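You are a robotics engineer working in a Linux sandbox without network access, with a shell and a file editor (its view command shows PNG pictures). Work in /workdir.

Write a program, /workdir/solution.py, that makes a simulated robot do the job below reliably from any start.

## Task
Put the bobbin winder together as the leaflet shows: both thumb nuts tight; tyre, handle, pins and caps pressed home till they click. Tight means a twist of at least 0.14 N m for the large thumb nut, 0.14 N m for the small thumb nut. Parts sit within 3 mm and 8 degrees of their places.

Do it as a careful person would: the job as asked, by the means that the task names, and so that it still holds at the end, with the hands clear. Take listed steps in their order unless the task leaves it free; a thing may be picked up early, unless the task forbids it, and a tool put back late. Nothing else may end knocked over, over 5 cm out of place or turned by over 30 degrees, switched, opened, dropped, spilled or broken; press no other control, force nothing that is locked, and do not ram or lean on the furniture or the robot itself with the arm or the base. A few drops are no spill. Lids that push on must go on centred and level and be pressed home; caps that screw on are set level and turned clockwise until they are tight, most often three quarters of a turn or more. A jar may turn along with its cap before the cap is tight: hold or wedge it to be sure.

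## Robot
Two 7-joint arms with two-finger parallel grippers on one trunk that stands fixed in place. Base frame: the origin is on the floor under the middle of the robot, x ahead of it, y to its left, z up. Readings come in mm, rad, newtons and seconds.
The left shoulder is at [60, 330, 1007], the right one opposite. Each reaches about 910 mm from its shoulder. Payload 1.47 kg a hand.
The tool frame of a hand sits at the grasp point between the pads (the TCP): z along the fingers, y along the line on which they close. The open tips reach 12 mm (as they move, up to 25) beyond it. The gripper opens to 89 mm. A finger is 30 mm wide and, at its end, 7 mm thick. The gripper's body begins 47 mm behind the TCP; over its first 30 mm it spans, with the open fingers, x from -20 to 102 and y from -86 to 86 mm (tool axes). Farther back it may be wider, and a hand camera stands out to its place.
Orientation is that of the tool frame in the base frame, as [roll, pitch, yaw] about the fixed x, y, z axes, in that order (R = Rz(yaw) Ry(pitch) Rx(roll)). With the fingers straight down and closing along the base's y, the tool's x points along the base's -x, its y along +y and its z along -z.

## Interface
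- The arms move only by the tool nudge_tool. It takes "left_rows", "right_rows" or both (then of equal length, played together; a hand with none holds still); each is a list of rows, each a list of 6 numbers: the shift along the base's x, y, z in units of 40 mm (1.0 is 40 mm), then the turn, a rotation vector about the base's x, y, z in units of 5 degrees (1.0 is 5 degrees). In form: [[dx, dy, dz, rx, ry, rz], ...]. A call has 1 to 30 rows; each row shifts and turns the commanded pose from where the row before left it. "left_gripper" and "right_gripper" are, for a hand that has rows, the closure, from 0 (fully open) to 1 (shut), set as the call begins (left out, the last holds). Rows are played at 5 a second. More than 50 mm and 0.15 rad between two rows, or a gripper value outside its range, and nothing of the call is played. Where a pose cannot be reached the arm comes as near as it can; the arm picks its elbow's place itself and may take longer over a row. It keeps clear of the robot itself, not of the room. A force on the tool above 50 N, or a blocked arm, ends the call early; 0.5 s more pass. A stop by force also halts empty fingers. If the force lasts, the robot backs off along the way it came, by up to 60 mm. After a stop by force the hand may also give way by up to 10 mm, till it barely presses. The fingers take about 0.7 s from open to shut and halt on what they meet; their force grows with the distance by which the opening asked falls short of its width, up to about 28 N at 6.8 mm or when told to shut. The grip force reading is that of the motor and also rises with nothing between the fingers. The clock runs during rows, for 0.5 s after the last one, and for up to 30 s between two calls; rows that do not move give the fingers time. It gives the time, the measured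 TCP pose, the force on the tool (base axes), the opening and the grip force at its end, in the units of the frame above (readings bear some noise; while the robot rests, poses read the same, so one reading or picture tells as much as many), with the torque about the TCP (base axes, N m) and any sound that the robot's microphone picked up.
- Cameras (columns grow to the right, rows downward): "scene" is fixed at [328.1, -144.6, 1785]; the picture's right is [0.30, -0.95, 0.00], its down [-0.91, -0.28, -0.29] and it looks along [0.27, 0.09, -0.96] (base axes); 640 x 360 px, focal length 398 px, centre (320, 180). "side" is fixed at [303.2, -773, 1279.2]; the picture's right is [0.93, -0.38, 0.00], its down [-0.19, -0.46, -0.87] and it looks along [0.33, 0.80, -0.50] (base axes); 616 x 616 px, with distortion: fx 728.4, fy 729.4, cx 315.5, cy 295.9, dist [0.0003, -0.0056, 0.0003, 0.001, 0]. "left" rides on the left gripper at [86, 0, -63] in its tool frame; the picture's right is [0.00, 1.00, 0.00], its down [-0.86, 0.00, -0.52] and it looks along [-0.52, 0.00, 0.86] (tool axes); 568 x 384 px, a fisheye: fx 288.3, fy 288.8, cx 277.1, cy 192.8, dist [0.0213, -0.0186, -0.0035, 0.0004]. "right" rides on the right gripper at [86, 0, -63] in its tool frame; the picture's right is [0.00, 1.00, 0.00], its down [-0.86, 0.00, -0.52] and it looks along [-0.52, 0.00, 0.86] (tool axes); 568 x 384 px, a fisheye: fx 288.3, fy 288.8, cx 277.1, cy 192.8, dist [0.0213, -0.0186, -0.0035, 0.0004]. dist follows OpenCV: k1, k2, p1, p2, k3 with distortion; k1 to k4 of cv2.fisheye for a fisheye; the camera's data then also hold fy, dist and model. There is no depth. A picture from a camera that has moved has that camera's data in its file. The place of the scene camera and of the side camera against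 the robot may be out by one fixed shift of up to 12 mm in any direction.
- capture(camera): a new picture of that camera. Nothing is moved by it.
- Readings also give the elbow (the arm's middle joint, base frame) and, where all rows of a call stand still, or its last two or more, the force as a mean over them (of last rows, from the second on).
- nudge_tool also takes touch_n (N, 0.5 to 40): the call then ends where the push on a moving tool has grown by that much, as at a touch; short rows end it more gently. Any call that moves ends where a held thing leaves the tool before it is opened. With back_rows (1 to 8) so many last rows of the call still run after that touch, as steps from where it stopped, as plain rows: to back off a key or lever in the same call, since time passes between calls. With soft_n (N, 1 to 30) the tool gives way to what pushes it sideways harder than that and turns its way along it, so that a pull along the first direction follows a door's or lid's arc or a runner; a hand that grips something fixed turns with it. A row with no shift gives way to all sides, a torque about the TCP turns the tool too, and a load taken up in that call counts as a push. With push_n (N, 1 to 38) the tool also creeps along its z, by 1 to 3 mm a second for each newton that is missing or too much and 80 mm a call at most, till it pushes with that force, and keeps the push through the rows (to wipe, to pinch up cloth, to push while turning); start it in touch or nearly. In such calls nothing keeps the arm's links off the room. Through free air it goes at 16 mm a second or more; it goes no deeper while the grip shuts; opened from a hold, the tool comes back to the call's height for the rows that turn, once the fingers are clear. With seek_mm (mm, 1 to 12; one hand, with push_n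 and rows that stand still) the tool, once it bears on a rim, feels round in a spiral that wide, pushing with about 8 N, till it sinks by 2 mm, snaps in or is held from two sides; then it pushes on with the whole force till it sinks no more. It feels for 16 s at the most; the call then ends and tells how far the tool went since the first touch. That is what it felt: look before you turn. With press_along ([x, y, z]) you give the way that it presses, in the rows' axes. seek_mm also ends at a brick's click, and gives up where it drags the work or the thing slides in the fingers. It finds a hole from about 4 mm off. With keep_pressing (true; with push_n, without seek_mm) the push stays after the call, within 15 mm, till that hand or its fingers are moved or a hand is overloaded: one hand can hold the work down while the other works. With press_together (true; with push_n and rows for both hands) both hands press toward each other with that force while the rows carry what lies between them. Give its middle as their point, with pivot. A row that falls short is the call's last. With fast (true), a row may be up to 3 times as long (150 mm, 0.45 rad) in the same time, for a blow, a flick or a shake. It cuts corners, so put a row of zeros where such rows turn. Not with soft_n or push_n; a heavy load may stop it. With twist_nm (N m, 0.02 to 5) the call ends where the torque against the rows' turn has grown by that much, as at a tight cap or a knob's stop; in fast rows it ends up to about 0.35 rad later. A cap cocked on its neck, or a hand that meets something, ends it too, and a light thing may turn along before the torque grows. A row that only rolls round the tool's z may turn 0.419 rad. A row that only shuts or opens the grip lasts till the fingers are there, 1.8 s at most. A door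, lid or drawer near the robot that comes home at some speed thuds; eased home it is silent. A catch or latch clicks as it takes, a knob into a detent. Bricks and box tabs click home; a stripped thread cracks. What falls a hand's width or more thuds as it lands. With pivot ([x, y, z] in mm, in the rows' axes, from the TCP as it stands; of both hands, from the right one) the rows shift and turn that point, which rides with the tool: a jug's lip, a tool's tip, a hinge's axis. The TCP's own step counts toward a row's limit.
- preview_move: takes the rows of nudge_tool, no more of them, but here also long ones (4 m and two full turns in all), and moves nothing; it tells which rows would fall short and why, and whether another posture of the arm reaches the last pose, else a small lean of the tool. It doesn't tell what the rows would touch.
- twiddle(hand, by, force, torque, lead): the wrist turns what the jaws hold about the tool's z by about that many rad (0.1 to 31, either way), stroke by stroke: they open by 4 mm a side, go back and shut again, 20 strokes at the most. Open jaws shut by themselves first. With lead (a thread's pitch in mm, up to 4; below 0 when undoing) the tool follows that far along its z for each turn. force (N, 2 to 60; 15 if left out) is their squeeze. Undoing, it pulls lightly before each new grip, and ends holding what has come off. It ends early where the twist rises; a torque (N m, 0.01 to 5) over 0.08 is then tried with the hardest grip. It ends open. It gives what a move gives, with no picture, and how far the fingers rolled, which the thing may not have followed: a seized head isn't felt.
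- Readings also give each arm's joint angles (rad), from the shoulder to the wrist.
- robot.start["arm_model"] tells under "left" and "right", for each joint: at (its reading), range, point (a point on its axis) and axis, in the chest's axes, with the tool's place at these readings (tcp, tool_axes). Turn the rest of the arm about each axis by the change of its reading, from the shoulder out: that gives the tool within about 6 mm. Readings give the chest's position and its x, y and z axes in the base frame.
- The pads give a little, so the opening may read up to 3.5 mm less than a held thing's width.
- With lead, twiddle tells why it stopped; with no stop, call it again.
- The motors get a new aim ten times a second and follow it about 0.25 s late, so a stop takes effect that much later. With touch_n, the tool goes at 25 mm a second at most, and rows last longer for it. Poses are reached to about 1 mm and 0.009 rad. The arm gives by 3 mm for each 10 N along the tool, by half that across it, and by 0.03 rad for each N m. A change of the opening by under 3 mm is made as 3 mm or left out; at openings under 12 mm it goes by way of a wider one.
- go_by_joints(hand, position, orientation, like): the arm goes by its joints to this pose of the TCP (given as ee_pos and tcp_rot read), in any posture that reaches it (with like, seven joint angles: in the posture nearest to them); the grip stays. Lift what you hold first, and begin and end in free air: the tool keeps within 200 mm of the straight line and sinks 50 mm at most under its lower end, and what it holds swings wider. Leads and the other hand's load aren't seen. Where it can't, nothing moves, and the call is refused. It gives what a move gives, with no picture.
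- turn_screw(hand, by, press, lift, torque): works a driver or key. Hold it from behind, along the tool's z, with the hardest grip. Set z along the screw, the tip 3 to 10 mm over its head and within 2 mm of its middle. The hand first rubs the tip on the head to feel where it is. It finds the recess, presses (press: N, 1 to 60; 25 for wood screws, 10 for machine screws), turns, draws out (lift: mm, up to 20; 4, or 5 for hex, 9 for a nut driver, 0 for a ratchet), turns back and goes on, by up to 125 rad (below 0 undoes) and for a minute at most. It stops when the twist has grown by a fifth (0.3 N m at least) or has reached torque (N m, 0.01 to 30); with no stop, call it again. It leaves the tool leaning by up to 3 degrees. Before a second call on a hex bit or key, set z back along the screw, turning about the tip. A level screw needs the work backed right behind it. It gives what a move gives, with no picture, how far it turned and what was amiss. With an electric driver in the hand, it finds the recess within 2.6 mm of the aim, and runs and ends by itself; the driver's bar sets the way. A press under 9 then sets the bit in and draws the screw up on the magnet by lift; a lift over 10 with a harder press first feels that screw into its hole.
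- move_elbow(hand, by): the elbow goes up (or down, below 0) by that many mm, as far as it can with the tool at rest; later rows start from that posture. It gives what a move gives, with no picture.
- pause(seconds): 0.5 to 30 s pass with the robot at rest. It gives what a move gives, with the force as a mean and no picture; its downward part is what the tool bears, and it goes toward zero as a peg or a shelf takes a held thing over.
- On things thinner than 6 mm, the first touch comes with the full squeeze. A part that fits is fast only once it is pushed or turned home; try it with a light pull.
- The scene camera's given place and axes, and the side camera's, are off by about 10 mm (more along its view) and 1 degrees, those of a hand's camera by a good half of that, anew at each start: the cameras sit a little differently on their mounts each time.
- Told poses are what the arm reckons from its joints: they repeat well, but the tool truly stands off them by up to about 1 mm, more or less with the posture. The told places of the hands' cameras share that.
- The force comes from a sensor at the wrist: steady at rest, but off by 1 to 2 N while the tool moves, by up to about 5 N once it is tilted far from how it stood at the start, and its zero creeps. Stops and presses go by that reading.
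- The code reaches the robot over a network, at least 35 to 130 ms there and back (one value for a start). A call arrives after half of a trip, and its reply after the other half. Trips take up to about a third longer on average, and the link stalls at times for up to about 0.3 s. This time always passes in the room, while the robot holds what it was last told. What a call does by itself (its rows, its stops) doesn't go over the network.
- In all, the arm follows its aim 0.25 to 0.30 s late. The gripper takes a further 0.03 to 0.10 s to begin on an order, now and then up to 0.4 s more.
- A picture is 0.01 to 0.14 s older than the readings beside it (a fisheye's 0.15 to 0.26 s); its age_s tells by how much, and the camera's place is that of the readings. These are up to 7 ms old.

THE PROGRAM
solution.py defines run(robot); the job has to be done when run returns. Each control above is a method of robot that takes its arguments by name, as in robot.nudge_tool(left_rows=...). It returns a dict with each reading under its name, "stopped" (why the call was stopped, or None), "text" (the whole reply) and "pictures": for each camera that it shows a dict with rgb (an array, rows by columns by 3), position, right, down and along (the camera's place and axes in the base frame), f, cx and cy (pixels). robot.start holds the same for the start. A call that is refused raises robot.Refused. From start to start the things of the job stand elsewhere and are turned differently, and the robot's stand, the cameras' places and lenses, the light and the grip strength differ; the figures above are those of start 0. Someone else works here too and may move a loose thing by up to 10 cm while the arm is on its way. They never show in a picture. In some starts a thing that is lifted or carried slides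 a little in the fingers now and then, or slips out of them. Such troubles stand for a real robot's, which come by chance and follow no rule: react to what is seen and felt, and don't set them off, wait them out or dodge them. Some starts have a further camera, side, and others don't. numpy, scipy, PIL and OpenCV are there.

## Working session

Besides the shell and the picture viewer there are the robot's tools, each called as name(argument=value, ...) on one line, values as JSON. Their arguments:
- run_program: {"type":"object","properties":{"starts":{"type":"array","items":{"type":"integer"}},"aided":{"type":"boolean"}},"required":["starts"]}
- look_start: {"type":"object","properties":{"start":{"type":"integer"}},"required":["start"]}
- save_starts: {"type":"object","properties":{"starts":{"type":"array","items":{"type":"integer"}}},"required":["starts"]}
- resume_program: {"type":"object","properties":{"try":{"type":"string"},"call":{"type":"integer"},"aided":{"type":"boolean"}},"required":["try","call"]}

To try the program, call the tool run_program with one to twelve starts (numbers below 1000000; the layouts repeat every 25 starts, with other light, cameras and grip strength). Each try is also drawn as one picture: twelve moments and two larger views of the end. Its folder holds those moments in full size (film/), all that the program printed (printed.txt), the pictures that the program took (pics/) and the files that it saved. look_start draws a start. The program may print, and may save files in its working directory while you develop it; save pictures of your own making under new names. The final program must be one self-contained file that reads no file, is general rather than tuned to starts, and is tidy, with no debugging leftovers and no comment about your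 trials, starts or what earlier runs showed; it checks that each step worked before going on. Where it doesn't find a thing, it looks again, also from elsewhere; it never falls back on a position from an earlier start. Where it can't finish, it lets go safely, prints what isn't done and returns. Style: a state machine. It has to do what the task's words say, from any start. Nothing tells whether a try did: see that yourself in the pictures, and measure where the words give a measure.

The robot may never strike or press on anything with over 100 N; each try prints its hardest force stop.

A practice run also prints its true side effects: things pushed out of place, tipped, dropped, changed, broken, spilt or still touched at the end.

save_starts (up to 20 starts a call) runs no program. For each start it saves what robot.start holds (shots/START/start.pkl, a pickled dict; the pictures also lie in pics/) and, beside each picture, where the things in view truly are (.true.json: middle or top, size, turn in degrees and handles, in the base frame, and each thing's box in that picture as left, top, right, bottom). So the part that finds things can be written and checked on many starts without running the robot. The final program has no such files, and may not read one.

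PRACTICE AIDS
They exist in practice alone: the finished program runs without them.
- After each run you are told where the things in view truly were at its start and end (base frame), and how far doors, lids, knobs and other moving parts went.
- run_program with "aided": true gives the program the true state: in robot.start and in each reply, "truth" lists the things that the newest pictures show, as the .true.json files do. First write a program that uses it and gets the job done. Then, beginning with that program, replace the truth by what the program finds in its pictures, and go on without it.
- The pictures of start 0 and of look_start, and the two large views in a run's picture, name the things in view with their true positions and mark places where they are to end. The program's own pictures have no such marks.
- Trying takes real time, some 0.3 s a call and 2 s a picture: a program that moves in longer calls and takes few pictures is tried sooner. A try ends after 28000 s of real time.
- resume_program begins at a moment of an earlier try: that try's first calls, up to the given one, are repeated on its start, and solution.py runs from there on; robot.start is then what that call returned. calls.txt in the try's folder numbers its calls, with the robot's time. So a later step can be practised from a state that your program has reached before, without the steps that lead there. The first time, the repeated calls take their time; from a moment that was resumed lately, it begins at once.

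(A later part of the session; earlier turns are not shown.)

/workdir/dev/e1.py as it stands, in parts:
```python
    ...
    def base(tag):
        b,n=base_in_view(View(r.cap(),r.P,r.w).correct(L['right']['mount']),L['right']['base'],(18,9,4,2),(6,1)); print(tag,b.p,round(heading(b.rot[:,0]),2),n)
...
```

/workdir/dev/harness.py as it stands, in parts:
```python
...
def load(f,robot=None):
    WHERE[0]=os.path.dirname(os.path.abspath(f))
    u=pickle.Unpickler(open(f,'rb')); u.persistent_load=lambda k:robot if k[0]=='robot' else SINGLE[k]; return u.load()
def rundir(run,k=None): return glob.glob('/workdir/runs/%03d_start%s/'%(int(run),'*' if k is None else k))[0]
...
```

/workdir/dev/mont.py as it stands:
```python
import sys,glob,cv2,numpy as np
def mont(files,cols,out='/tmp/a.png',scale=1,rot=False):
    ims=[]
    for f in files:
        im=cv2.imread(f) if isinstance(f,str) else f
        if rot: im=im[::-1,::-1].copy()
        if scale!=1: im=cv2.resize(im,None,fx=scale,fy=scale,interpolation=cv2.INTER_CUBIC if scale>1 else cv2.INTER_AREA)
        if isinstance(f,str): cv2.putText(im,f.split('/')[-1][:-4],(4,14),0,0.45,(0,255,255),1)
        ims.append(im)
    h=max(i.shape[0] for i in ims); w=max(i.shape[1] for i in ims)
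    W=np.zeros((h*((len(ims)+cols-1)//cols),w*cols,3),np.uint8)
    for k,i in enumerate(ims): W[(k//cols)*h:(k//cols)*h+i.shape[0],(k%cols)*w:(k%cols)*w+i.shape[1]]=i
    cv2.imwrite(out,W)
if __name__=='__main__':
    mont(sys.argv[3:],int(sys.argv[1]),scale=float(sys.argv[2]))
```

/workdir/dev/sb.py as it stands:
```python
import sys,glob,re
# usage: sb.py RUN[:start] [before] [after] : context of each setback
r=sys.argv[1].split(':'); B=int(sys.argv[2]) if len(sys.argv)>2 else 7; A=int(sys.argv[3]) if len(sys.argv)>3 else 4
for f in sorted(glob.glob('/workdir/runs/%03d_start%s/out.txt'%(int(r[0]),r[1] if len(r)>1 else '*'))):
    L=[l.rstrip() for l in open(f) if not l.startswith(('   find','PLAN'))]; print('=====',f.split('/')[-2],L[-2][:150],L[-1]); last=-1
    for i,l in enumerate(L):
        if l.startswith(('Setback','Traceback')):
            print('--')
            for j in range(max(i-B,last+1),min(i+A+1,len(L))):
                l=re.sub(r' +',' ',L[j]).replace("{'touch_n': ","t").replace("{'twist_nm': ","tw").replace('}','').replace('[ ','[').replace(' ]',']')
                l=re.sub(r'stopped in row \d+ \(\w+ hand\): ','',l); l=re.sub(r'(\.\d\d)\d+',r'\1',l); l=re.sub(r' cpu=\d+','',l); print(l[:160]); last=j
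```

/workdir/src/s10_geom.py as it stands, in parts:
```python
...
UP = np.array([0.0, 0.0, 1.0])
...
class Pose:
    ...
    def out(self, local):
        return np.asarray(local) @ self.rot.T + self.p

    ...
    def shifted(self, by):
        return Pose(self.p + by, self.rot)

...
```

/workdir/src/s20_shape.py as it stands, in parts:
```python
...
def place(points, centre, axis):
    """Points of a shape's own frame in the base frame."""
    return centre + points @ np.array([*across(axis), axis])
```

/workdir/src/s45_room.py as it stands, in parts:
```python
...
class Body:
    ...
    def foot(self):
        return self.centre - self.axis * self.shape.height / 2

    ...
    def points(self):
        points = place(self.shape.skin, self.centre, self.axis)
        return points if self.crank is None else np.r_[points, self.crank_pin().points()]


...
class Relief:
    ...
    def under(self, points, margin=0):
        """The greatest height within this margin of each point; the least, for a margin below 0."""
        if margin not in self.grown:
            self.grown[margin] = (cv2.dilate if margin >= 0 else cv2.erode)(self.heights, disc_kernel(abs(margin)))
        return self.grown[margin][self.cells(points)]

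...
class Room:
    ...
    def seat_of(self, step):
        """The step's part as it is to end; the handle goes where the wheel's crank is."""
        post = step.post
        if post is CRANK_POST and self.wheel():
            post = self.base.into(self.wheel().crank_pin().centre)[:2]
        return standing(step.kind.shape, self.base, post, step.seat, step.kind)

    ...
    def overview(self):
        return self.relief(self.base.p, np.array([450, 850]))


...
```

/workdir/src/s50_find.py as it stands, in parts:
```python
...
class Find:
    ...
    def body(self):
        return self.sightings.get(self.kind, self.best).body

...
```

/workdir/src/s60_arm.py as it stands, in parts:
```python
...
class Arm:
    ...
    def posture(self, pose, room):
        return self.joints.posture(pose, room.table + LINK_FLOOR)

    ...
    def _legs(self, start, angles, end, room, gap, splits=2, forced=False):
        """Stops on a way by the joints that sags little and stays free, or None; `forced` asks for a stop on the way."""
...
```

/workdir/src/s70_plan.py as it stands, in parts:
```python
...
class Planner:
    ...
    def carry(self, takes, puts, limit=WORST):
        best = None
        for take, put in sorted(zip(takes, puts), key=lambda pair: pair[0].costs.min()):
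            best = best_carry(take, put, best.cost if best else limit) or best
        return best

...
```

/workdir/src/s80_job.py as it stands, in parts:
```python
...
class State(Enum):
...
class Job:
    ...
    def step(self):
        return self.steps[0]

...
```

run_program(starts=[4,5,6,7,8,9,10,11])

```text
start 4: the program ran to its end; ended at 2260 s after 1617 calls; force stops 0; side effects: none; picture: runs/026_start4/film.png
truly, at the start (base frame, mm): brass spacer middle [698.0, -404.0, 753.0], turned -134.0 degrees; brass spacer middle [525.0, -239.0, 745.0], turned 9.0 degrees; bobbin spindle middle [564.0, -132.0, 761.0], turned -35.0 degrees; brass bobbin middle [584.0, -469.0, 746.0], turned -96.0 degrees; drive wheel middle [803.0, -390.0, 761.0], turned 39.0 degrees; tension disc middle [602.0, 180.0, 758.0], turned -90.0 degrees; tension disc middle [602.0, 240.0, 758.0], turned -90.0 degrees; tension spring middle [532.0, 229.0, 746.0], turned 179.0 degrees; felt pad middle [677.0, 195.0, 758.0], turned -90.0 degrees; cotton spool middle [772.0, 265.0, 769.0], turned -90.0 degrees; rubber tyre middle [559.0, -389.0, 749.0], turned 59.0 degrees; bobbin cap middle [672.0, -260.0, 755.0], turned -90.0 degrees; large thumb nut middle [619.0, -261.0, 755.0], turned 143.0 degrees; crank handle middle [697.0, -202.0, 757.0], turned 128.0 degrees; small thumb nut middle [722.0, 190.0, 754.0], turned -62.0 degrees; spool pin middle [624.0, 457.0, 748.0], turned 9.0 degrees
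truly, at the end (base frame, mm): brass spacer middle [737.0, -9.0, 761.0], turned 152.0 degrees; brass spacer middle [737.0, -70.0, 761.0], turned 13.0 degrees; bobbin spindle middle [736.0, -9.0, 787.0], turned -27.0 degrees; brass bobbin middle [737.0, -9.0, 793.0], turned -50.0 degrees; drive wheel middle [737.0, -69.0, 779.0], turned -89.0 degrees; tension disc middle [705.0, 48.0, 773.0], turned 35.0 degrees; tension disc middle [705.0, 49.0, 768.0], turned -157.0 degrees; tension spring middle [704.0, 49.0, 782.0], turned -75.0 degrees; felt pad middle [767.0, 82.0, 780.0], turned -97.0 degrees; cotton spool middle [767.0, 82.0, 803.0], turned -104.0 degrees; rubber tyre middle [736.0, -9.0, 773.0], turned -21.0 degrees; bobbin cap middle [736.0, -9.0, 808.0], turned -180.0 degrees; large thumb nut middle [737.0, -70.0, 798.0], turned 164.0 degrees; crank handle middle [737.0, -102.0, 796.0], turned 90.0 degrees; small thumb nut middle [705.0, 48.0, 794.0], turned -78.0 degrees; spool pin middle [767.0, 83.0, 795.0], turned 90.0 degrees

start 5: the program ran to its end; ended at 2028 s after 1431 calls; force stops 0; side effects: none; picture: runs/026_start5/film.png
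truly, at the start (base frame, mm): brass spacer middle [547.0, -117.0, 745.0], turned 172.0 degrees; brass spacer middle [607.0, -64.0, 745.0], turned -110.0 degrees; bobbin spindle middle [817.0, -268.0, 769.0], turned 51.0 degrees; brass bobbin middle [725.0, -150.0, 750.0], turned -177.0 degrees; drive wheel middle [690.0, -374.0, 761.0], turned -180.0 degrees; tension disc middle [602.0, 180.0, 758.0], turned -90.0 degrees; tension disc middle [602.0, 240.0, 758.0], turned -90.0 degrees; tension spring middle [540.0, 16.0, 746.0], turned 156.0 degrees; felt pad middle [677.0, 195.0, 758.0], turned -90.0 degrees; cotton spool middle [772.0, 265.0, 769.0], turned -90.0 degrees; rubber tyre middle [624.0, -501.0, 744.0], turned 56.0 degrees; bobbin cap middle [672.0, -260.0, 755.0], turned -90.0 degrees; large thumb nut middle [616.0, -282.0, 755.0], turned 61.0 degrees; crank handle middle [527.0, -176.0, 748.0], turned 101.0 degrees; small thumb nut middle [836.0, 348.0, 749.0], turned -16.0 degrees; spool pin middle [811.0, 445.0, 748.0], turned -55.0 degrees
truly, at the end (base frame, mm): brass spacer middle [736.0, -70.0, 761.0], turned -180.0 degrees; brass spacer middle [737.0, -9.0, 761.0], turned -118.0 degrees; bobbin spindle middle [736.0, -9.0, 787.0], turned 79.0 degrees; brass bobbin middle [736.0, -9.0, 793.0], turned 143.0 degrees; drive wheel middle [736.0, -70.0, 779.0], turned -91.0 degrees; tension disc middle [705.0, 48.0, 773.0], turned -106.0 degrees; tension disc middle [705.0, 48.0, 768.0], turned -112.0 degrees; tension spring middle [704.0, 49.0, 782.0], turned 172.0 degrees; felt pad middle [766.0, 82.0, 780.0], turned -114.0 degrees; cotton spool middle [767.0, 82.0, 803.0], turned -112.0 degrees; rubber tyre middle [736.0, -9.0, 773.0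], turned 116.0 degrees; bobbin cap middle [736.0, -9.0, 808.0], turned -83.0 degrees; large thumb nut middle [737.0, -70.0, 798.0], turned 130.0 degrees; crank handle middle [736.0, -103.0, 796.0], turned -150.0 degrees; small thumb nut middle [705.0, 48.0, 794.0], turned -47.0 degrees; spool pin middle [766.0, 82.0, 795.0], turned 87.0 degrees

start 6: the program ran to its end; ended at 2092 s after 1435 calls; force stops 0; side effects: none; picture: runs/026_start6/film.png
truly, at the start (base frame, mm): brass spacer middle [642.0, -225.0, 753.0], turned -70.0 degrees; brass spacer middle [630.0, -84.0, 745.0], turned 11.0 degrees; bobbin spindle middle [812.0, -171.0, 769.0], turned -128.0 degrees; brass bobbin middle [519.0, -251.0, 746.0], turned -41.0 degrees; drive wheel middle [682.0, -397.0, 761.0], turned 88.0 degrees; tension disc middle [591.0, 220.0, 758.0], turned -99.0 degrees; tension disc middle [600.0, 279.0, 758.0], turned -99.0 degrees; tension spring middle [600.0, 38.0, 746.0], turned 35.0 degrees; felt pad middle [667.0, 223.0, 758.0], turned -99.0 degrees; cotton spool middle [772.0, 278.0, 769.0], turned -99.0 degrees; rubber tyre middle [541.0, -120.0, 744.0], turned 132.0 degrees; bobbin cap middle [672.0, -260.0, 755.0], turned -90.0 degrees; large thumb nut middle [530.0, -327.0, 747.0], turned -151.0 degrees; crank handle middle [512.0, -42.0, 749.0], turned -148.0 degrees; small thumb nut middle [514.0, 403.0, 746.0], turned -68.0 degrees; spool pin middle [833.0, 402.0, 751.0], turned 139.0 degrees
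truly, at the end (base frame, mm): brass spacer middle [737.0, -69.0, 761.0], turned -71.0 degrees; brass spacer middle [737.0, -9.0, 761.0], turned 3.0 degrees; bobbin spindle middle [736.0, -9.0, 787.0], turned -119.0 degrees; brass bobbin middle [736.0, -9.0, 793.0], turned -27.0 degrees; drive wheel middle [737.0, -69.0, 779.0], turned -92.0 degrees; tension disc middle [705.0, 49.0, 768.0], turned -113.0 degrees; tension disc middle [705.0, 48.0, 773.0], turned -121.0 degrees; tension spring middle [706.0, 48.0, 782.0], turned 35.0 degrees; felt pad middle [766.0, 83.0, 780.0], turned -113.0 degrees; cotton spool middle [766.0, 82.0, 803.0], turned -114.0 degrees; rubber tyre middle [736.0, -9.0, 773.0], turned 116.0 degrees; bobbin cap middle [736.0, -9.0, 808.0], turned 150.0 degrees; large thumb nut middle [737.0, -69.0, 798.0], turned -110.0 degrees; crank handle middle [736.0, -102.0, 796.0], turned 83.0 degrees; small thumb nut middle [705.0, 48.0, 794.0], turned -110.0 degrees; spool pin middle [766.0, 82.0, 795.0], turned 143.0 degrees

start 7: the program ran to its end; ended at 2393 s after 1631 calls; force stops 0; side effects: none; picture: runs/026_start7/film.png
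truly, at the start (base frame, mm): brass spacer middle [556.0, -286.0, 749.0], turned 98.0 degrees; brass spacer middle [595.0, 93.0, 745.0], turned 100.0 degrees; bobbin spindle middle [716.0, -194.0, 769.0], turned -26.0 degrees; brass bobbin middle [656.0, -311.0, 754.0], turned -99.0 degrees; drive wheel middle [806.0, -367.0, 761.0], turned 153.0 degrees; tension disc middle [618.0, 182.0, 758.0], turned -86.0 degrees; tension disc middle [613.0, 242.0, 758.0], turned -86.0 degrees; tension spring middle [740.0, 324.0, 754.0], turned 16.0 degrees; felt pad middle [692.0, 203.0, 758.0], turned -86.0 degrees; cotton spool middle [781.0, 280.0, 769.0], turned -86.0 degrees; rubber tyre middle [586.0, -92.0, 744.0], turned -153.0 degrees; bobbin cap middle [672.0, -260.0, 755.0], turned -90.0 degrees; large thumb nut middle [617.0, -205.0, 755.0], turned 68.0 degrees; crank handle middle [643.0, -80.0, 748.0], turned -161.0 degrees; small thumb nut middle [758.0, 408.0, 749.0], turned 40.0 degrees; spool pin middle [593.0, 371.0, 754.0], turned 32.0 degrees
truly, at the end (base frame, mm): brass spacer middle [737.0, -69.0, 761.0], turned 132.0 degrees; brass spacer middle [737.0, -9.0, 761.0], turned 78.0 degrees; bobbin spindle middle [737.0, -9.0, 787.0], turned -12.0 degrees; brass bobbin middle [737.0, -9.0, 793.0], turned -77.0 degrees; drive wheel middle [737.0, -69.0, 779.0], turned -92.0 degrees; tension disc middle [705.0, 49.0, 773.0], turned -102.0 degrees; tension disc middle [705.0, 48.0, 768.0], turned -108.0 degrees; tension spring middle [706.0, 48.0, 782.0], turned -12.0 degrees; felt pad middle [766.0, 82.0, 780.0], turned -94.0 degrees; cotton spool middle [767.0, 83.0, 803.0], turned -100.0 degrees; rubber tyre middle [737.0, -9.0, 773.0], turned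 -179.0 degrees; bobbin cap middle [737.0, -9.0, 808.0], turned -83.0 degrees; large thumb nut middle [737.0, -70.0, 798.0], turned 105.0 degrees; crank handle middle [735.0, -102.0, 796.0], turned -128.0 degrees; small thumb nut middle [705.0, 48.0, 794.0], turned -72.0 degrees; spool pin middle [766.0, 82.0, 795.0], turned 111.0 degrees

start 8: the program ran to its end; ended at 2006 s after 1405 calls; force stops 1, the hardest at 50 N; side effects: none; picture: runs/026_start8/film.png
truly, at the start (base frame, mm): brass spacer middle [632.0, -347.0, 753.0], turned 30.0 degrees; brass spacer middle [636.0, -169.0, 753.0], turned 37.0 degrees; bobbin spindle middle [502.0, -20.0, 761.0], turned 81.0 degrees; brass bobbin middle [524.0, -78.0, 746.0], turned -6.0 degrees; drive wheel middle [500.0, -325.0, 759.0], turned -134.0 degrees; tension disc middle [552.0, 230.0, 758.0], turned -90.0 degrees; tension disc middle [552.0, 290.0, 758.0], turned -90.0 degrees; tension spring middle [565.0, 384.0, 754.0], turned -84.0 degrees; felt pad middle [627.0, 245.0, 758.0], turned -90.0 degrees; cotton spool middle [722.0, 315.0, 769.0], turned -90.0 degrees; rubber tyre middle [806.0, -201.0, 744.0], turned -2.0 degrees; bobbin cap middle [622.0, -210.0, 755.0], turned -90.0 degrees; large thumb nut middle [535.0, -146.0, 755.0], turned -84.0 degrees; crank handle middle [740.0, -213.0, 756.0], turned -137.0 degrees; small thumb nut middle [686.0, 198.0, 754.0], turned -146.0 degrees; spool pin middle [846.0, 313.0, 748.0], turned -160.0 degrees
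truly, at the end (base frame, mm): brass spacer middle [686.0, -19.0, 761.0], turned -42.0 degrees; brass spacer middle [687.0, 41.0, 761.0], turned 112.0 degrees; bobbin spindle middle [687.0, 41.0, 787.0], turned -153.0 degrees; brass bobbin middle [687.0, 41.0, 793.0], turned 54.0 degrees; drive wheel middle [687.0, -19.0, 779.0], turned -91.0 degrees; tension disc middle [655.0, 98.0, 773.0], turned -36.0 degrees; tension disc middle [655.0, 98.0, 768.0], turned -172.0 degrees; tension spring middle [655.0, 99.0, 782.0], turned -69.0 degrees; felt pad middle [717.0, 133.0, 780.0], turned -60.0 degrees; cotton spool middle [717.0, 133.0, 803.0], turned 164.0 degrees; rubber tyre middle [687.0, 41.0, 773.0], turned 21.0 degrees; bobbin cap middle [687.0, 41.0, 808.0], turned -79.0 degrees; large thumb nut middle [686.0, -20.0, 798.0], turned -64.0 degrees; crank handle middle [686.0, -52.0, 796.0], turned -51.0 degrees; small thumb nut middle [655.0, 98.0, 794.0], turned -166.0 degrees; spool pin middle [717.0, 133.0, 795.0], turned 120.0 degrees

start 9: the program ran to its end; ended at 1818 s after 1297 calls; force stops 0; side effects: winder guide is still touched; picture: runs/026_start9/film.png
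truly, at the start (base frame, mm): brass spacer middle [681.0, -288.0, 753.0], turned -97.0 degrees; brass spacer middle [659.0, -327.0, 745.0], turned 76.0 degrees; bobbin spindle middle [539.0, -156.0, 761.0], turned -140.0 degrees; brass bobbin middle [840.0, -24.0, 746.0], turned -95.0 degrees; drive wheel middle [844.0, -205.0, 759.0], turned -121.0 degrees; tension disc middle [589.0, 282.0, 758.0], turned -94.0 degrees; tension disc middle [593.0, 341.0, 758.0], turned -94.0 degrees; tension spring middle [643.0, 517.0, 746.0], turned -153.0 degrees; felt pad middle [664.0, 292.0, 758.0], turned -94.0 degrees; cotton spool middle [764.0, 355.0, 769.0], turned -94.0 degrees; rubber tyre middle [722.0, -238.0, 752.0], turned -121.0 degrees; bobbin cap middle [672.0, -160.0, 755.0], turned -90.0 degrees; large thumb nut middle [558.0, -36.0, 747.0], turned -155.0 degrees; crank handle middle [715.0, -94.0, 756.0], turned -66.0 degrees; small thumb nut middle [796.0, 284.0, 754.0], turned 109.0 degrees; spool pin middle [709.0, 299.0, 756.0], turned -90.0 degrees
truly, at the end (base frame, mm): brass spacer middle [737.0, 30.0, 761.0], turned -69.0 degrees; brass spacer middle [737.0, 90.0, 761.0], turned -20.0 degrees; bobbin spindle middle [737.0, 90.0, 787.0], turned -136.0 degrees; brass bobbin middle [840.0, -24.0, 746.0], turned -95.0 degrees; drive wheel middle [737.0, 30.0, 779.0], turned -91.0 degrees; tension disc middle [705.0, 148.0, 773.0], turned -79.0 degrees; tension disc middle [705.0, 148.0, 768.0], turned -139.0 degrees; tension spring middle [706.0, 147.0, 782.0], turned -135.0 degrees; felt pad middle [664.0, 292.0, 758.0], turned -94.0 degrees; cotton spool middle [764.0, 355.0, 769.0], turned -94.0 degrees; rubber tyre middle [737.0, 90.0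, 773.0], turned -83.0 degrees; bobbin cap middle [672.0, -160.0, 755.0], turned -90.0 degrees; large thumb nut middle [737.0, 30.0, 798.0], turned -134.0 degrees; crank handle middle [736.0, -3.0, 796.0], turned 132.0 degrees; small thumb nut middle [705.0, 148.0, 794.0], turned 83.0 degrees; spool pin middle [766.0, 182.0, 795.0], turned 38.0 degrees

start 10: the program ran to its end; ended at 2158 s after 1496 calls; force stops 0; side effects: none; picture: runs/026_start10/film.png
truly, at the start (base frame, mm): brass spacer middle [625.0, 29.0, 745.0], turned 18.0 degrees; brass spacer middle [535.0, 44.0, 745.0], turned -27.0 degrees; bobbin spindle middle [565.0, -177.0, 761.0], turned 48.0 degrees; brass bobbin middle [587.0, -519.0, 746.0], turned -142.0 degrees; drive wheel middle [755.0, -452.0, 761.0], turned -71.0 degrees; tension disc middle [602.0, 130.0, 758.0], turned -90.0 degrees; tension disc middle [602.0, 190.0, 758.0], turned -90.0 degrees; tension spring middle [532.0, 157.0, 746.0], turned -176.0 degrees; felt pad middle [677.0, 145.0, 758.0], turned -90.0 degrees; cotton spool middle [772.0, 215.0, 769.0], turned -90.0 degrees; rubber tyre middle [560.0, -341.0, 750.0], turned -108.0 degrees; bobbin cap middle [672.0, -310.0, 755.0], turned -90.0 degrees; large thumb nut middle [509.0, -183.0, 747.0], turned -134.0 degrees; crank handle middle [543.0, -251.0, 748.0], turned -85.0 degrees; small thumb nut middle [685.0, 413.0, 746.0], turned -82.0 degrees; spool pin middle [579.0, -86.0, 748.0], turned -161.0 degrees
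truly, at the end (base frame, mm): brass spacer middle [736.0, -59.0, 761.0], turned -4.0 degrees; brass spacer middle [736.0, -119.0, 761.0], turned 177.0 degrees; bobbin spindle middle [736.0, -59.0, 787.0], turned 47.0 degrees; brass bobbin middle [736.0, -58.0, 793.0], turned -104.0 degrees; drive wheel middle [736.0, -119.0, 779.0], turned -90.0 degrees; tension disc middle [704.0, -2.0, 773.0], turned -105.0 degrees; tension disc middle [704.0, -2.0, 768.0], turned -89.0 degrees; tension spring middle [705.0, -1.0, 782.0], turned 173.0 degrees; felt pad middle [766.0, 32.0, 780.0], turned -96.0 degrees; cotton spool middle [766.0, 32.0, 803.0], turned -105.0 degrees; rubber tyre middle [736.0, -59.0, 773.0], turned -94.0 degrees; bobbin cap middle [736.0, -59.0, 808.0], turned -158.0 degrees; large thumb nut middle [736.0, -120.0, 798.0], turned -124.0 degrees; crank handle middle [737.0, -152.0, 796.0], turned -4.0 degrees; small thumb nut middle [704.0, -2.0, 794.0], turned -109.0 degrees; spool pin middle [766.0, 32.0, 795.0], turned -127.0 degrees

start 11: the program ran to its end; ended at 2192 s after 1496 calls; force stops 0; side effects: none; picture: runs/026_start11/film.png
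truly, at the start (base frame, mm): brass spacer middle [558.0, 18.0, 745.0], turned -83.0 degrees; brass spacer middle [591.0, 67.0, 745.0], turned 83.0 degrees; bobbin spindle middle [590.0, 200.0, 761.0], turned -124.0 degrees; brass bobbin middle [629.0, -318.0, 750.0], turned -1.0 degrees; drive wheel middle [829.0, -317.0, 760.0], turned 91.0 degrees; tension disc middle [608.0, 276.0, 758.0], turned -90.0 degrees; tension disc middle [608.0, 336.0, 758.0], turned -90.0 degrees; tension spring middle [648.0, 93.0, 746.0], turned 133.0 degrees; felt pad middle [683.0, 291.0, 758.0], turned -90.0 degrees; cotton spool middle [777.0, 362.0, 769.0], turned -90.0 degrees; rubber tyre middle [729.0, -290.0, 752.0], turned 175.0 degrees; bobbin cap middle [675.0, -169.0, 755.0], turned -94.0 degrees; large thumb nut middle [516.0, -307.0, 747.0], turned -173.0 degrees; crank handle middle [861.0, -207.0, 749.0], turned 144.0 degrees; small thumb nut middle [556.0, 566.0, 746.0], turned -95.0 degrees; spool pin middle [555.0, 303.0, 753.0], turned -113.0 degrees
truly, at the end (base frame, mm): brass spacer middle [737.0, 30.0, 761.0], turned -171.0 degrees; brass spacer middle [737.0, 91.0, 761.0], turned 89.0 degrees; bobbin spindle middle [737.0, 91.0, 787.0], turned -132.0 degrees; brass bobbin middle [737.0, 91.0, 793.0], turned 123.0 degrees; drive wheel middle [737.0, 31.0, 779.0], turned -88.0 degrees; tension disc middle [704.0, 148.0, 773.0], turned -30.0 degrees; tension disc middle [704.0, 148.0, 768.0], turned -96.0 degrees; tension spring middle [704.0, 149.0, 782.0], turned 127.0 degrees; felt pad middle [767.0, 182.0, 780.0], turned -105.0 degrees; cotton spool middle [766.0, 183.0, 803.0], turned -112.0 degrees; rubber tyre middle [737.0, 91.0, 773.0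], turned -160.0 degrees; bobbin cap middle [737.0, 91.0, 808.0], turned -153.0 degrees; large thumb nut middle [737.0, 30.0, 798.0], turned -145.0 degrees; crank handle middle [738.0, -2.0, 796.0], turned -143.0 degrees; small thumb nut middle [704.0, 148.0, 794.0], turned -53.0 degrees; spool pin middle [766.0, 182.0, 795.0], turned 86.0 degrees
```

```bash
cd /workdir; for k in 4 5 6 7 8 9 10 11; do echo "== $k $(tail -2 runs/026_start$k/out.txt | tr '\n' ' ' | cut -c1-120)"; grep -B0 -E "Setback|Traceback|REFUSED" runs/026_start$k/out.txt | cut -c1-170; done; tail -32 runs/026_start9/out.txt | cut -c1-170
```

```text
== 4 The bobbin winder is put together. END t=2260 cpu=169 
Setback in FIT: the spacer slipped out of the fingers
--
Setback in INSPECT: the right arm finds no free way
--
Setback in FIT: the tension spring slipped out of the fingers
--
Setback in PICK: the tension spring slipped out of the fingers
--
Setback in PICK: the fingers did not get hold of the tension spring
== 5 The bobbin winder is put together. END t=2028 cpu=129 
Setback in PLAN: there is no way to grip the tension spring
--
Setback in PLAN: there is no way to grip the tension spring
--
Setback in PLAN: there is no way to grip the tension spring
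--
Setback in PLAN: there is no way to grip the tension spring
--
Setback in PLAN: there is no way to grip the tension spring
--
Setback in PLAN: there is no way to grip the tension spring
== 6 The bobbin winder is put together. END t=2092 cpu=149 
Setback in PICK: the fingers met something on their way to the large thumb nut
--
    REFUSED go_by_joints it found no way there; nothing moved
    REFUSED go_by_joints it found no way there; nothing moved
    REFUSED go_by_joints it found no way there; nothing moved
    REFUSED go_by_joints it found no way there; nothing moved
Setback in FIT: the right arm finds no free way
--
    REFUSED go_by_joints it found no way there; nothing moved
    REFUSED go_by_joints it found no way there; nothing moved
    REFUSED go_by_joints it found no way there; nothing moved
--
Setback in RECOVER: the right arm finds no free way
--
    REFUSED go_by_joints it found no way there; nothing moved
--
Setback in VERIFY: the right arm finds no free way
== 7 The bobbin winder is put together. END t=2393 cpu=190 
Setback in FIT: the spacer slipped out of the fingers
--
Setback in PICK: the crank handle slipped out of the fingers
--
Setback in FIT: the thread guide slipped out of the fingers
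== 8 The bobbin winder is put together. END t=2006 cpu=126 
    REFUSED go_by_joints it found no way there; nothing moved
== 9 Not done: thread guide, felt pad, brass bobbin, cotton spool, bobbin cap, spool cap. END t=1818 cpu=179 
Setback in PICK: the bobbin spindle slipped out of the fingers
--
Setback in FIT: the tension spring slipped out of the fingers
--
    REFUSED go_by_joints it found no way there; nothing moved
    REFUSED go_by_joints it found no way there; nothing moved
    REFUSED go_by_joints it found no way there; nothing moved
Setback in FIT: the left arm finds no free way
--
Setback in RECOVER: there is no room to put the thread guide down
--
Setback in RECOVER: there is no room to put the thread guide down
--
Setback in RECOVER: there is no room to put the thread guide down
--
Setback in RECOVER: there is no room to put the thread guide down
--
Setback in RECOVER: there is no room to put the thread guide down
--
Setback in RECOVER: there is no room to put the thread guide down
--
Setback in RECOVER: there is no room to put the thread guide down
--
Setback in RECOVER: there is no room to put the thread guide down
--
Setback in LEAVE: there is no room to put the thread guide down
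--
Setback in LEAVE: there is no room to put the thread guide down
--
Setback in LEAVE: there is no room to put the thread guide down
== 10 The bobbin winder is put together. END t=2158 cpu=196 
== 11 The bobbin winder is put together. END t=2192 cpu=157 
Setback in PICK: the spacer is no longer there
--
Setback in INSPECT: the left arm finds no free way
--
    REFUSED go_by_joints it found no way there; nothing moved
    #1287 tcp [-157.7  -46.5   16.8] F [ 0.3 -0.4 -0.2] w 22.0 {'touch_n': 6} 
    #1288 tcp [-157.7  -45.9   11.2] F [ 0.  -0.3 -0.3] w 22.0 {'touch_n': 4} 
    #1289 tcp [-157.8  -45.8   11.2] F [ 0.1 -0.3  0. ] w 13.9  
FIT #1290 thread guide t=1813 cpu=178
    REFUSED go_by_joints it found no way there; nothing moved
    REFUSED go_by_joints it found no way there; nothing moved
    REFUSED go_by_joints it found no way there; nothing moved
Setback in FIT: the left arm finds no free way
RECOVER #1294 thread guide t=1818 cpu=178
Setback in RECOVER: there is no room to put the thread guide down
RECOVER #1294 thread guide t=1818 cpu=178
Setback in RECOVER: there is no room to put the thread guide down
RECOVER #1294 thread guide t=1818 cpu=178
Setback in RECOVER: there is no room to put the thread guide down
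RECOVER #1294 thread guide t=1818 cpu=178
Setback in RECOVER: there is no room to put the thread guide down
RECOVER #1294 thread guide t=1818 cpu=178
Setback in RECOVER: there is no room to put the thread guide down
RECOVER #1294 thread guide t=1818 cpu=179
Setback in RECOVER: there is no room to put the thread guide down
RECOVER #1294 thread guide t=1818 cpu=179
Setback in RECOVER: there is no room to put the thread guide down
RECOVER #1294 thread guide t=1818 cpu=179
Setback in RECOVER: there is no room to put the thread guide down
LEAVE #1294 thread guide t=1818 cpu=179
Setback in LEAVE: there is no room to put the thread guide down
LEAVE #1294 thread guide t=1818 cpu=179
Setback in LEAVE: there is no room to put the thread guide down
LEAVE #1294 thread guide t=1818 cpu=179
Setback in LEAVE: there is no room to put the thread guide down
Not done: thread guide, felt pad, brass bobbin, cotton spool, bobbin cap, spool cap.
END t=1818 cpu=179
```

```bash
cd /workdir; python dev/sb.py 26:6 9 3 | head -60; python dev/sb.py 26:5 5 2 | head -40; grep -n -B12 -A4 -E "force on the tool (was|exceed|is)|50 N|overload" runs/026_start8/out.txt | cut -c1-170 | head -50; cat runs/026_start8/printed.txt | head
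```

```text
===== 026_start6 The bobbin winder is put together. END t=2092 cpu=149
--
 crank -90.08 -91.58 0.37
 on post [(-0.1, 1, 0.51, 0.69), (0.1, 0, 0.52, 0.69)]
Fitted: drive wheel
INSPECT #444 large thumb nut t=588
 seen large thumb nut [529.8 -328.2 747.] moved [-0.2 -0.5 0.8] tilt 0 hd -154 m 0.38 c 0.72 large_thumb_nut:17
PICK #454 large thumb nut t=600
 carry 0.5 grip 0.4 [r l10 to-0 y-0 top o34 c0.1] [r l10 to2 y0 top o34 c0.1]
 hover [0.83 0.11 -0.05] 0.47 25
 #461 tcp [-209.7 -318. 22.7] F [0.2 0.6 1.2] w 33.9 t6 TOUCH
Setback in PICK: the fingers met something on their way to the large thumb nut
RECOVER #461 large thumb nut t=611
INSPECT #463 large thumb nut t=614
 #464 tcp [-336.9 -469.4 266.3] F [0.2 0.4 0.3] w 0.0
--
 hover [-0.01 -0.26 -0.03] 0.49 36
 #1094 tcp [-185.8 80.8 18.] F [1. 1.4 0.6] w 22.1 t6
 #1095 tcp [-186.3 80.7 12.4] F [1.2 1.2 0.9] w 22.1 t4
 #1096 tcp [-186.2 80.7 12.5] F [1.3 1.2 0.9] w 14.0
FIT #1097 thread guide t=1629
 REFUSED go_by_joints it found no way there; nothing moved
 REFUSED go_by_joints it found no way there; nothing moved
 REFUSED go_by_joints it found no way there; nothing moved
 REFUSED go_by_joints it found no way there; nothing moved
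Setback in FIT: the right arm finds no free way
RECOVER #1101 thread guide t=1635
 REFUSED go_by_joints it found no way there; nothing moved
 REFUSED go_by_joints it found no way there; nothing moved
--
 REFUSED go_by_joints it found no way there; nothing moved
 #1104 foot [-173.5 113.6 432.8] F [1.1 1.2 0.4] w 14.0 right hand out of reach, approached as far as the arm can: row 3 (row 3: the arm is stretched; short by 
Setback in RECOVER: the right arm finds no free way
RECOVER #1104 thread guide t=1639
 REFUSED go_by_joints it found no way there; nothing moved
 #1105 foot [-174. 113.7 433.8] F [1.2 1.3 0.4] w 14.0 right hand out of reach, approached as far as the arm can: row 1 (row 1: the arm is stretched; short by 2
--
 #1147 foot [38.9 39.5 5.2] F [0.9 1.7 8.2] w 14.0
 #1148 foot [38.6 39.3 5.1] F [1.2 1.8 11.7] w 14.0
 #1149 foot [38.6 39.5 3.9] F [-0.4 1.2 14.9] w 13.7
 #1150 foot [38.6 39.5 3.9] F [0.3 1.6 17.3] w 13.7
 #1151 foot [38.1 39.2 3.2] F [2.3 1.7 19.6] w 13.7
 #1152 foot [38.5 39.3 0.3] F [2.5 2.4 20.3] w 13.7
 #1153 foot [37.9 38.7 -4.8] F [4.5 2.7 19.1] w 13.7
VERIFY #1156 thread guide t=1716
 #1158 tcp [20.1 21.8 100.2] F [0.7 1. 0.8] w 0.0
Setback in VERIFY: the right arm finds no free way
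RECOVER #1163 thread guide t=1723
VERIFY #1165 thread guide t=1729
 base 72 [736.78 -10.71 756.05] -0.08
===== 026_start5 The bobbin winder is put together. END t=2028 cpu=129
--
 base 55 [736.6 -9.27 755.99] -0.08
 on post [(0.5, 1, 0.46, 0.9), (0.5, 1, 0.46, 0.9)]
Fitted: tension disc
INSPECT #698 tension spring t=997
 seen tension spring [688.3 -58. 762.5] moved [-0.1 12.1 0.] tilt 90 hd 81 m 0.36 c 0.35 tension_spring:12
Setback in PLAN: there is no way to grip the tension spring
RECOVER #706 tension spring t=1010
INSPECT #708 tension spring t=1015
--
 seen tension spring [688. -58.2 762.5] moved [-0.3 -0.2 0.] tilt 90 hd -103 m 0.35 c 0.37 tension_spring:11
Setback in PLAN: there is no way to grip the tension spring
RECOVER #715 tension spring t=1024
INSPECT #717 tension spring t=1028
--
 seen tension spring [687.8 -58.5 762.9] moved [-0.2 -0.2 0.4] tilt 86 hd -103 m 0.33 c 0.35 tension_spring:8
Setback in PLAN: there is no way to grip the tension spring
RECOVER #724 tension spring t=1036
INSPECT #726 tension spring t=1040
--
 seen tension spring [687.5 -58.4 763.3] moved [-0.2 0.1 0.4] tilt 84 hd -104 m 0.38 c 0.33 tension_spring:10
Setback in PLAN: there is no way to grip the tension spring
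RECOVER #732 tension spring t=1049
INSPECT #734 tension spring t=1053
--
 seen tension spring [687.4 -58.4 763.2] moved [-0.1 0. -0.2] tilt 85 hd -103 m 0.38 c 0.35 tension_spring:11
Setback in PLAN: there is no way to grip the tension spring
RECOVER #741 tension spring t=1061
INSPECT #743 tension spring t=1065
--
 seen tension spring [687.4 -58.7 763.] moved [-0. -0.3 -0.2] tilt 75 hd -104 m 0.34 c 0.34 tension_spring:9
Setback in PLAN: there is no way to grip the tension spring
RECOVER #751 tension spring t=1076
INSPECT #756 tension spring t=1085
515-   base 68 [687.56  40.69 755.96] 0.12
516-   on post [(-1.6, 2, 0.31, 0.66), (4.2, 7, 0.44, 0.68)]
517-PRESS #1131 thread guide t=1643 cpu=104
518-  press [l l10 to-2 y0 top o0 c0.1]
519-   base 77 [687.35  41.09 755.96] 0.18
520-    #1137 tcp [52.5 41.  83.5] F [-1.4  0.1 -2. ] w 0.0 {'touch_n': 6} 
521-    #1138 tcp [52.4 41.1 78.8] F [-1.5  0.5 -0.8] w 0.0 {'touch_n': 4} stopped in row 8 (left hand): TOUCH
522-    #1140 tcp [52.4 41.2 78.8] F [-1.9  0.1  4.8] w 0.0  
523-    #1141 tcp [51.6 40.4 79. ] F [0.1 0.7 8. ] w 0.0  
524-    #1142 tcp [50.  37.1 78.4] F [-1.  -0.1 11.8] w 0.0  
525-    #1143 tcp [50.9 36.9 78.1] F [-1.9  1.1 16.6] w 0.0  
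526-    #1144 tcp [50.7 36.7 78.1] F [-2.   1.6 20.3] w 0.0  
527:    #1145 tcp [49.5 36.5 73.7] F [-2.7  0.7  0.6] w 0.0  heard: snap , the hardest at 50 N stopped in row 2 (left hand): the force on the tool passed its limit at 50 
528:    #1146 tcp [ 50.3  36.3 118.9] F [-1.2  0.2 -1.8] w 0.0  , the hardest at 50 N
529-VERIFY #1146 thread guide t=1664 cpu=105
530:    #1147 go_by_joints , the hardest at 50 N
531:    #1148 tcp [ 2.8 87.7 82.9] F [-1.4  0.1 -1.1] w 0.0  , the hardest at 50 N
532:    #1149 pause , the hardest at 50 N
533:    #1151 tcp [  2.3  88.8 150.6] F [-1.6  0.  -1.5] w 0.0  , the hardest at 50 N
534:    #1152 go_by_joints , the hardest at 50 N
535:    #1153 go_by_joints , the hardest at 50 N
536:    #1154 go_by_joints , the hardest at 50 N
537:    #1155 tcp [-12.6  90.9  67. ] F [-2.   0.7 -1.4] w 0.0  , the hardest at 50 N
538:    #1156 pause , the hardest at 50 N
539-   base 72 [687.54  40.72 755.96] 0.12
540-   on post [(-0.9, 0, 0.44, 0.68), (-0.9, 0, 0.44, 0.68)]
541-Fitted: thread guide
542-INSPECT #1157 felt pad t=1675 cpu=107
543:    #1158 tcp [-13.4  91.3  82.6] F [-1.6  0.6 -1.6] w 0.0  , the hardest at 50 N
544:    #1159 go_by_joints , the hardest at 50 N
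545:    #1160 tcp [-117.8  245.7   39.5] F [-2.1  0.8 -1.6] w 0.0  , the hardest at 50 N
546:    #1161 pause , the hardest at 50 N
547:    #1163 tcp [-118.5  245.6   52.8] F [-2.1  0.5 -1.7] w 0.0  , the hardest at 50 N
548:    #1164 go_by_joints , the hardest at 50 N
549:    #1165 go_by_joints , the hardest at 50 N
550:    #1166 go_by_joints , the hardest at 50 N
551:    #1167 pause , the hardest at 50 N
552-   seen felt pad [627.4 246.  757.7] moved [ 0.2 -0.5  1.2] tilt 0 hd 28 m 0.45 c 0.63 felt_pad:29
553-PLAN #1168 felt pad t=1686 cpu=107
554-PICK #1168 felt pad t=1686 cpu=108
555-  carry 0.1 grip 0.1 [l l0 to-144 y-0 low o42 c0.0] [l l0 to17 y0 top o42 c0.0]
556:    #1169 tcp [-108.   242.6   67.6] F [-1.7  0.1 -1.7] w 0.0  , the hardest at 50 N
557:    #1170 tcp [-107.9  242.8   67.5] F [-1.6  0.3 -1.6] w 42.1  , the hardest at 50 N
558:    #1171 go_by_joints , the hardest at 50 N
559:    #1172 go_by_joints , the hardest at 50 N
560:    #1173 pause , the hardest at 50 N
561-   hover [-0.36 -0.21 -0.05] 0.33 7
562:    #1175 tcp [-60.9 205.   23.7] F [-1.5  0.5 -1.6] w 42.1 {'touch_n': 6} , the hardest at 50 N
563:    #1176 tcp [-60.5 204.9  18.1] F [-1.7  0.4 -1.5] w 42.1 {'touch_n': 4} , the hardest at 50 N
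564:    #1177 tcp [-60.  204.8  18.8] F [-1.7  0.4 -1.1] w 33.5  , the hardest at 50 N
```

```bash
cd /workdir; cat src/s40_kin.py; tail -8 runs/026_start9/calls.txt | cut -c1-420; grep -B3 -A3 REFUSED runs/026_start8/out.txt runs/026_start11/out.txt | cut -c20-200
```

```text
from s10_geom import *
# ----------------------------------------------------------------------------
# The arm's joints
# ----------------------------------------------------------------------------


def spin(angles, axis):
    """Rotation matrices about the y (1) or z (2) axis, for angles in rad."""
    angles = np.asarray(angles, float)
    i, j = (2, 0) if axis == 1 else (0, 1)
    rot = np.zeros(angles.shape + (3, 3))
    rot[..., axis, axis] = 1
    rot[..., i, i] = rot[..., j, j] = np.cos(angles)
    rot[..., j, i] = np.sin(angles)
    rot[..., i, j] = -np.sin(angles)
    return rot


class Kinematics:
    """Forward and closed-form inverse kinematics of one arm."""

    UPPER = np.array([52.5, 0.0, 293.0])
    FORE = np.array([-77.5, 0.0, 342.5])
    HAND = np.array([-76.0, 0.0, 246.8])
    TOOL = np.diag([-1.0, -1.0, 1.0])
    SPAN = 640.0

    def __init__(self, model, chest):
        self.shoulder = np.array(model['point'][0]) + chest
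        self.sense = np.array([np.sign(model['axis'][0][2]), 1.0] * 4)[:7]
        self.limits = np.array(model['range'])

    def azimuth(self, point):
        return heading(point - self.shoulder)

    def stretch(self, p, rot):
        """How far the wrist has to be from the shoulder at least."""
        z = rot[..., 2]
        back = p - self.HAND[2] * z - self.shoulder
        along = (back * z).sum(-1)
        aside = np.sqrt(np.maximum((back * back).sum(-1) - along ** 2, 0))
        return np.hypot(along, aside + self.HAND[0])

    def forward(self, q):
        """The tool's pose, the elbow and the wrist."""
        a = q * self.sense
        rot = spin(a[0], 2) @ spin(a[1], 1) @ spin(a[2], 2)
        elbow = self.shoulder + rot @ self.UPPER
        rot = rot @ spin(a[3], 1)
        wrist = elbow + rot @ self.FORE
        rot = rot @ spin(a[4], 2) @ spin(a[5], 1)
        return Pose(wrist + rot @ self.HAND, rot @ spin(a[6], 2) @ self.TOOL), elbow, wrist

    def postures(self, pose):
        """Joint angles that reach the pose, with their elbows and wrists."""
        a7 = np.tile(np.radians(np.arange(-166.0, 167.0, 2.0)), 2)
        side = np.repeat([1.0, -1.0], len(a7) // 2)
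        r6 = pose.rot @ self.TOOL @ spin(-a7, 2)
        reach = pose.p - r6 @ self.HAND - self.shoulder
        far = np.linalg.norm(reach, axis=1)
        upper, fore = norm(self.UPPER), norm(self.FORE)
        bend = np.arccos(np.clip((far ** 2 - upper ** 2 - fore ** 2) / (2 * upper * fore), -1, 1))
        a4 = bend + np.arctan2(self.UPPER[0], self.UPPER[2]) - np.arctan2(self.FORE[0], self.FORE[2])
        r4 = spin(a4, 1)
        local = unit(self.UPPER + r4 @ self.FORE)
        local_y = np.broadcast_to(level(90), local.shape)
        local_frame = np.stack([local, local_y, cross(local, local_y)], -1)
        forearm = np.einsum('nij,ni->nj', local_frame, r4[:, :, 2])
        out = unit(reach)
        left = unit(cross(UP, out))
        high = cross(out, left)
        axis6 = r6[:, :, 1]
        c, s = (axis6 * high).sum(1) * forearm[:, 2], -(axis6 * left).sum(1) * forearm[:, 2]
        ratio = -(axis6 * out).sum(1) * forearm[:, 0] / (np.hypot(c, s) + 1e-9)
        swivel = np.arctan2(s, c) + side * np.arccos(np.clip(ratio, -1, 1))
        y = left * np.cos(swivel)[:, None] + high * np.sin(swivel)[:, None]
        r3 = np.stack([out, y, cross(out, y)], -1) @ local_frame.transpose(0, 2, 1)
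        wrist = (r3 @ r4).transpose(0, 2, 1) @ r6
        a5 = np.arctan2(-wrist[:, 0, 1], wrist[:, 1, 1])
        a6 = np.arctan2(-wrist[:, 2, 0], wrist[:, 2, 2])
        flip = np.where((r3[:, :2, 2] * out[:, :2]).sum(1) < 0, -1.0, 1.0)
        a1 = np.arctan2(flip * r3[:, 1, 2], flip * r3[:, 0, 2])
        a2 = flip * np.arccos(np.clip(r3[:, 2, 2], -1, 1))
        a3 = np.arctan2(flip * r3[:, 2, 1], -flip * r3[:, 2, 0])
        q = np.stack([a1, a2, a3, a4, a5, a6, a7], 1) * self.sense
        good = (far < self.SPAN + 6) & (np.abs(ratio) <= 1)
        good &= ((q > self.limits[:, 0] + 0.15) & (q < self.limits[:, 1] - 0.15)).all(1)
        return q[good], (self.shoulder + r3 @ self.UPPER)[good], (self.shoulder + reach)[good], swivel[good]

    def posture(self, pose, floor):
        """The most comfortable posture (elbow up, wrist above the floor) and its strain, or None."""
        q, elbow, wrist, swivel = self.postures(pose)
        if not len(q):
            return None, np.inf
        strain = (wrap(np.degrees(swivel)) / 50) ** 2 + (q[:, 4] / 1.6) ** 2
        strain += (np.maximum(np.abs(q[:, 6]) - 2.1, 0) / 0.35) ** 2 + (np.maximum(0.8 - q[:, 3], 0) / 0.25) ** 2
        strain += 100 * (np.minimum(elbow[:, 2] - 60, wrist[:, 2]) < floor)
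        best = int(strain.argmin())
        return (q[best], strain[best]) if strain[best] < 8 else (None, np.inf)
1287 1808.5 s nudge_tool
1288 1810.3 s nudge_tool
1289 1811.2 s nudge_tool
1290 1813.0 s nudge_tool
1291 1813.9 s nudge_tool
1292 1814.9 s nudge_tool
1293 1816.3 s nudge_tool
1294 1817.9 s nudge_tool
.txt-   on post [(0.1, 1, 0.52, 0.74), (0.1, 1, 0.52, 0.74)]
.txt-Fitted: spool pin
.txt-INSPECT #1067 thread guide t=1561 cpu=101
.txt:    REFUSED go_by_joints it found no way there; nothing moved
.txt-   seen thread guide [485.3 274.6 747. ] moved [-0.3  0.9  0.1] tilt 90 hd -145 m 0.47 c 0.58 thread_guide:37
.txt-PLAN #1079 thread guide t=1575 cpu=102
.txt-PICK #1079 thread guide t=1575 cpu=103

t.txt-    #1194 tcp [-234.7  291.3   12.8] F [-0.5 -1.6  0.8] w 22.0 {'touch_n': 4} 
t.txt-    #1195 tcp [-234.7  291.3   12.8] F [-0.6 -1.5  0.7] w 14.1  
t.txt-FIT #1196 thread guide t=1790 cpu=134
t.txt:    REFUSED go_by_joints it found no way there; nothing moved
t.txt-   base 31 [736.9   90.87 755.91] 0.25
t.txt-   held [-0.    0.05 -0.52] 0.6 m 0.38 slid [ 0.45  0.27 -0.61] 2.0 m 0.41
t.txt-    #1206 foot [40.  39.6  9.2] F [-1.1 -1.4 -0.3] w 14.1 {'touch_n': 4} stopped in row 8 (left hand): TOUCH
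```

```bash
cd /workdir; cat > dev/t13.py <<'EOF'
from harness import *
for run,k,n in ((26,9,1290),(26,6,1097),(26,11,1196),(26,8,1067)):
    job,state=load(sorted(glob.glob(rundir(run,k)+'ck/%04d_*.pkl'%n))[0]); arm=job.arm; room=job.room
    print(k,state,arm.side,'q',arm.angles,'p',arm.pose.p)
    if state is State.FIT:
        put=job.carry.put; seat=room.seat_of(job.step); top=max(room.relief(seat.centre,80).under(seat.points()).max(),room.base.p[2]+job.step.entry)
        pose=put.pose.shifted(seat.centre-put.body.centre+UP*(top+14-seat.foot[2])); print(job.carry.take,put)
        relief,cloud=room.overview(),arm.cloud()
        gap=lambda place: relief.gap(place.out(cloud),12)
        for lift in (0,25,50):
            start,end=(pl.shifted(UP*(lift+max(30-gap(pl),0))) for pl in (arm.pose,pose))
            legs=arm._legs(start,arm.angles,end,room,gap,forced=lift>0)
            print(' lift',lift,start.p,legs and [(p.p.round(),q.round(2)) for p,q in legs])
        print(' best at start',arm.posture(arm.pose,room))
print(arm.joints.limits.T)
EOF
cd dev; python t13.py
```

```text
9 State.FIT left q [ 0.15  0.78  0.    2.09 -1.01 -0.9   0.27] p [580.7  44.1 812.1]
[l l61 to-30 y-0 top o22 c3.6] [l l30 to62 y0 low o22 c0.8]
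 lift 0 [580.7  44.1 812.1] None
 lift 25 [580.7  44.1 837.1] [(array([670.,  75., 881.]), array([ 0.2 ,  0.49,  0.19,  2.11, -0.05, -0.3 , -1.01])), (array([719.,  94., 871.]), array([ 0.65,  0.6 , -0.33,  1.84, -0.11,  0.07, -1.19])), (array([746.,  97., 881.]), array([ 0.57,  0.71, -0.24,  1.48, -0.28,  0.56, -1.47])), (array([764., 117., 861.]), array([ 0.54,  0.95, -0.22,  1.05, -0.37,  0.99, -1.75]))]
 lift 50 [580.7  44.1 862.1] [(array([720.,  91., 896.]), array([ 0.64,  0.56, -0.32,  1.83, -0.13,  0.12, -1.19])), (array([764., 117., 886.]), array([ 0.51,  0.92, -0.15,  1.02, -0.43,  1.05, -1.75]))]
 best at start (array([ 0.17,  0.78, -0.03,  2.09, -1.01, -0.91,  0.28]), 0.4016553590619421)
6 State.FIT right q [ 0.34  0.78  0.04  1.94 -1.1  -0.68  0.45] p [549.69  71.41 812.3 ]
[r l55 to27 y-0 top o22 c3.1] [r l35 to-35 y0 low o22 c2.0]
 lift 0 [549.69  71.41 812.3 ] None
 lift 25 [549.69  71.41 837.3 ] [(array([685.,  48., 869.]), array([ 0.72,  0.68, -0.2 ,  1.76, -0.05, -0.04, -1.43])), (array([756.,  33., 859.]), array([ 0.64,  0.96, -0.16,  1.12, -0.44,  0.64, -2.13]))]
 lift 50 [549.69  71.41 862.3 ] [(array([685.,  51., 894.]), array([ 0.72,  0.64, -0.2 ,  1.75, -0.06,  0.01, -1.43])), (array([756.,  33., 884.]), array([ 0.61,  0.92, -0.1 ,  1.11, -0.49,  0.69, -2.13]))]
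 best at start (array([ 0.35,  0.78,  0.03,  1.94, -1.1 , -0.69,  0.45]), 0.4767602155882085)
11 State.FIT left q [ 1.52 -0.52 -1.89  2.51  1.06  0.4  -2.31] p [500.6 380.4 813.6]
[l l50 to-55 y-0 top o22 c3.2] [l l40 to62 y0 low o22 c3.1]
 lift 0 [500.6 380.4 813.6] None
 lift 25 [500.6 380.4 838.6] None
 lift 50 [500.6 380.4 863.6] [(array([655., 269., 891.]), array([ 0.28,  0.27, -0.18,  2.18, -0.02,  0.16, -1.71])), (array([715., 188., 901.]), array([ 0.47,  0.52, -0.23,  1.69, -0.28,  0.6 , -1.68])), (array([761., 116., 881.]), array([ 0.6 ,  0.89, -0.23,  1.15, -0.6 ,  0.97, -1.57]))]
 best at start (array([-1.71,  0.68,  1.33,  2.55,  0.8 ,  0.28, -2.13]), 0.8211341126473909)
8 State.INSPECT left q [ 0.18  0.48  0.04  2.3  -0.07 -0.52 -1.22] p [652.5 179.  846.1]
[[-3.05 -2.02 -3.05 -0.05 -3.05 -1.66 -3.05]
 [ 3.05  2.06  3.05  3.16  3.05  3.11  3.05]]
```

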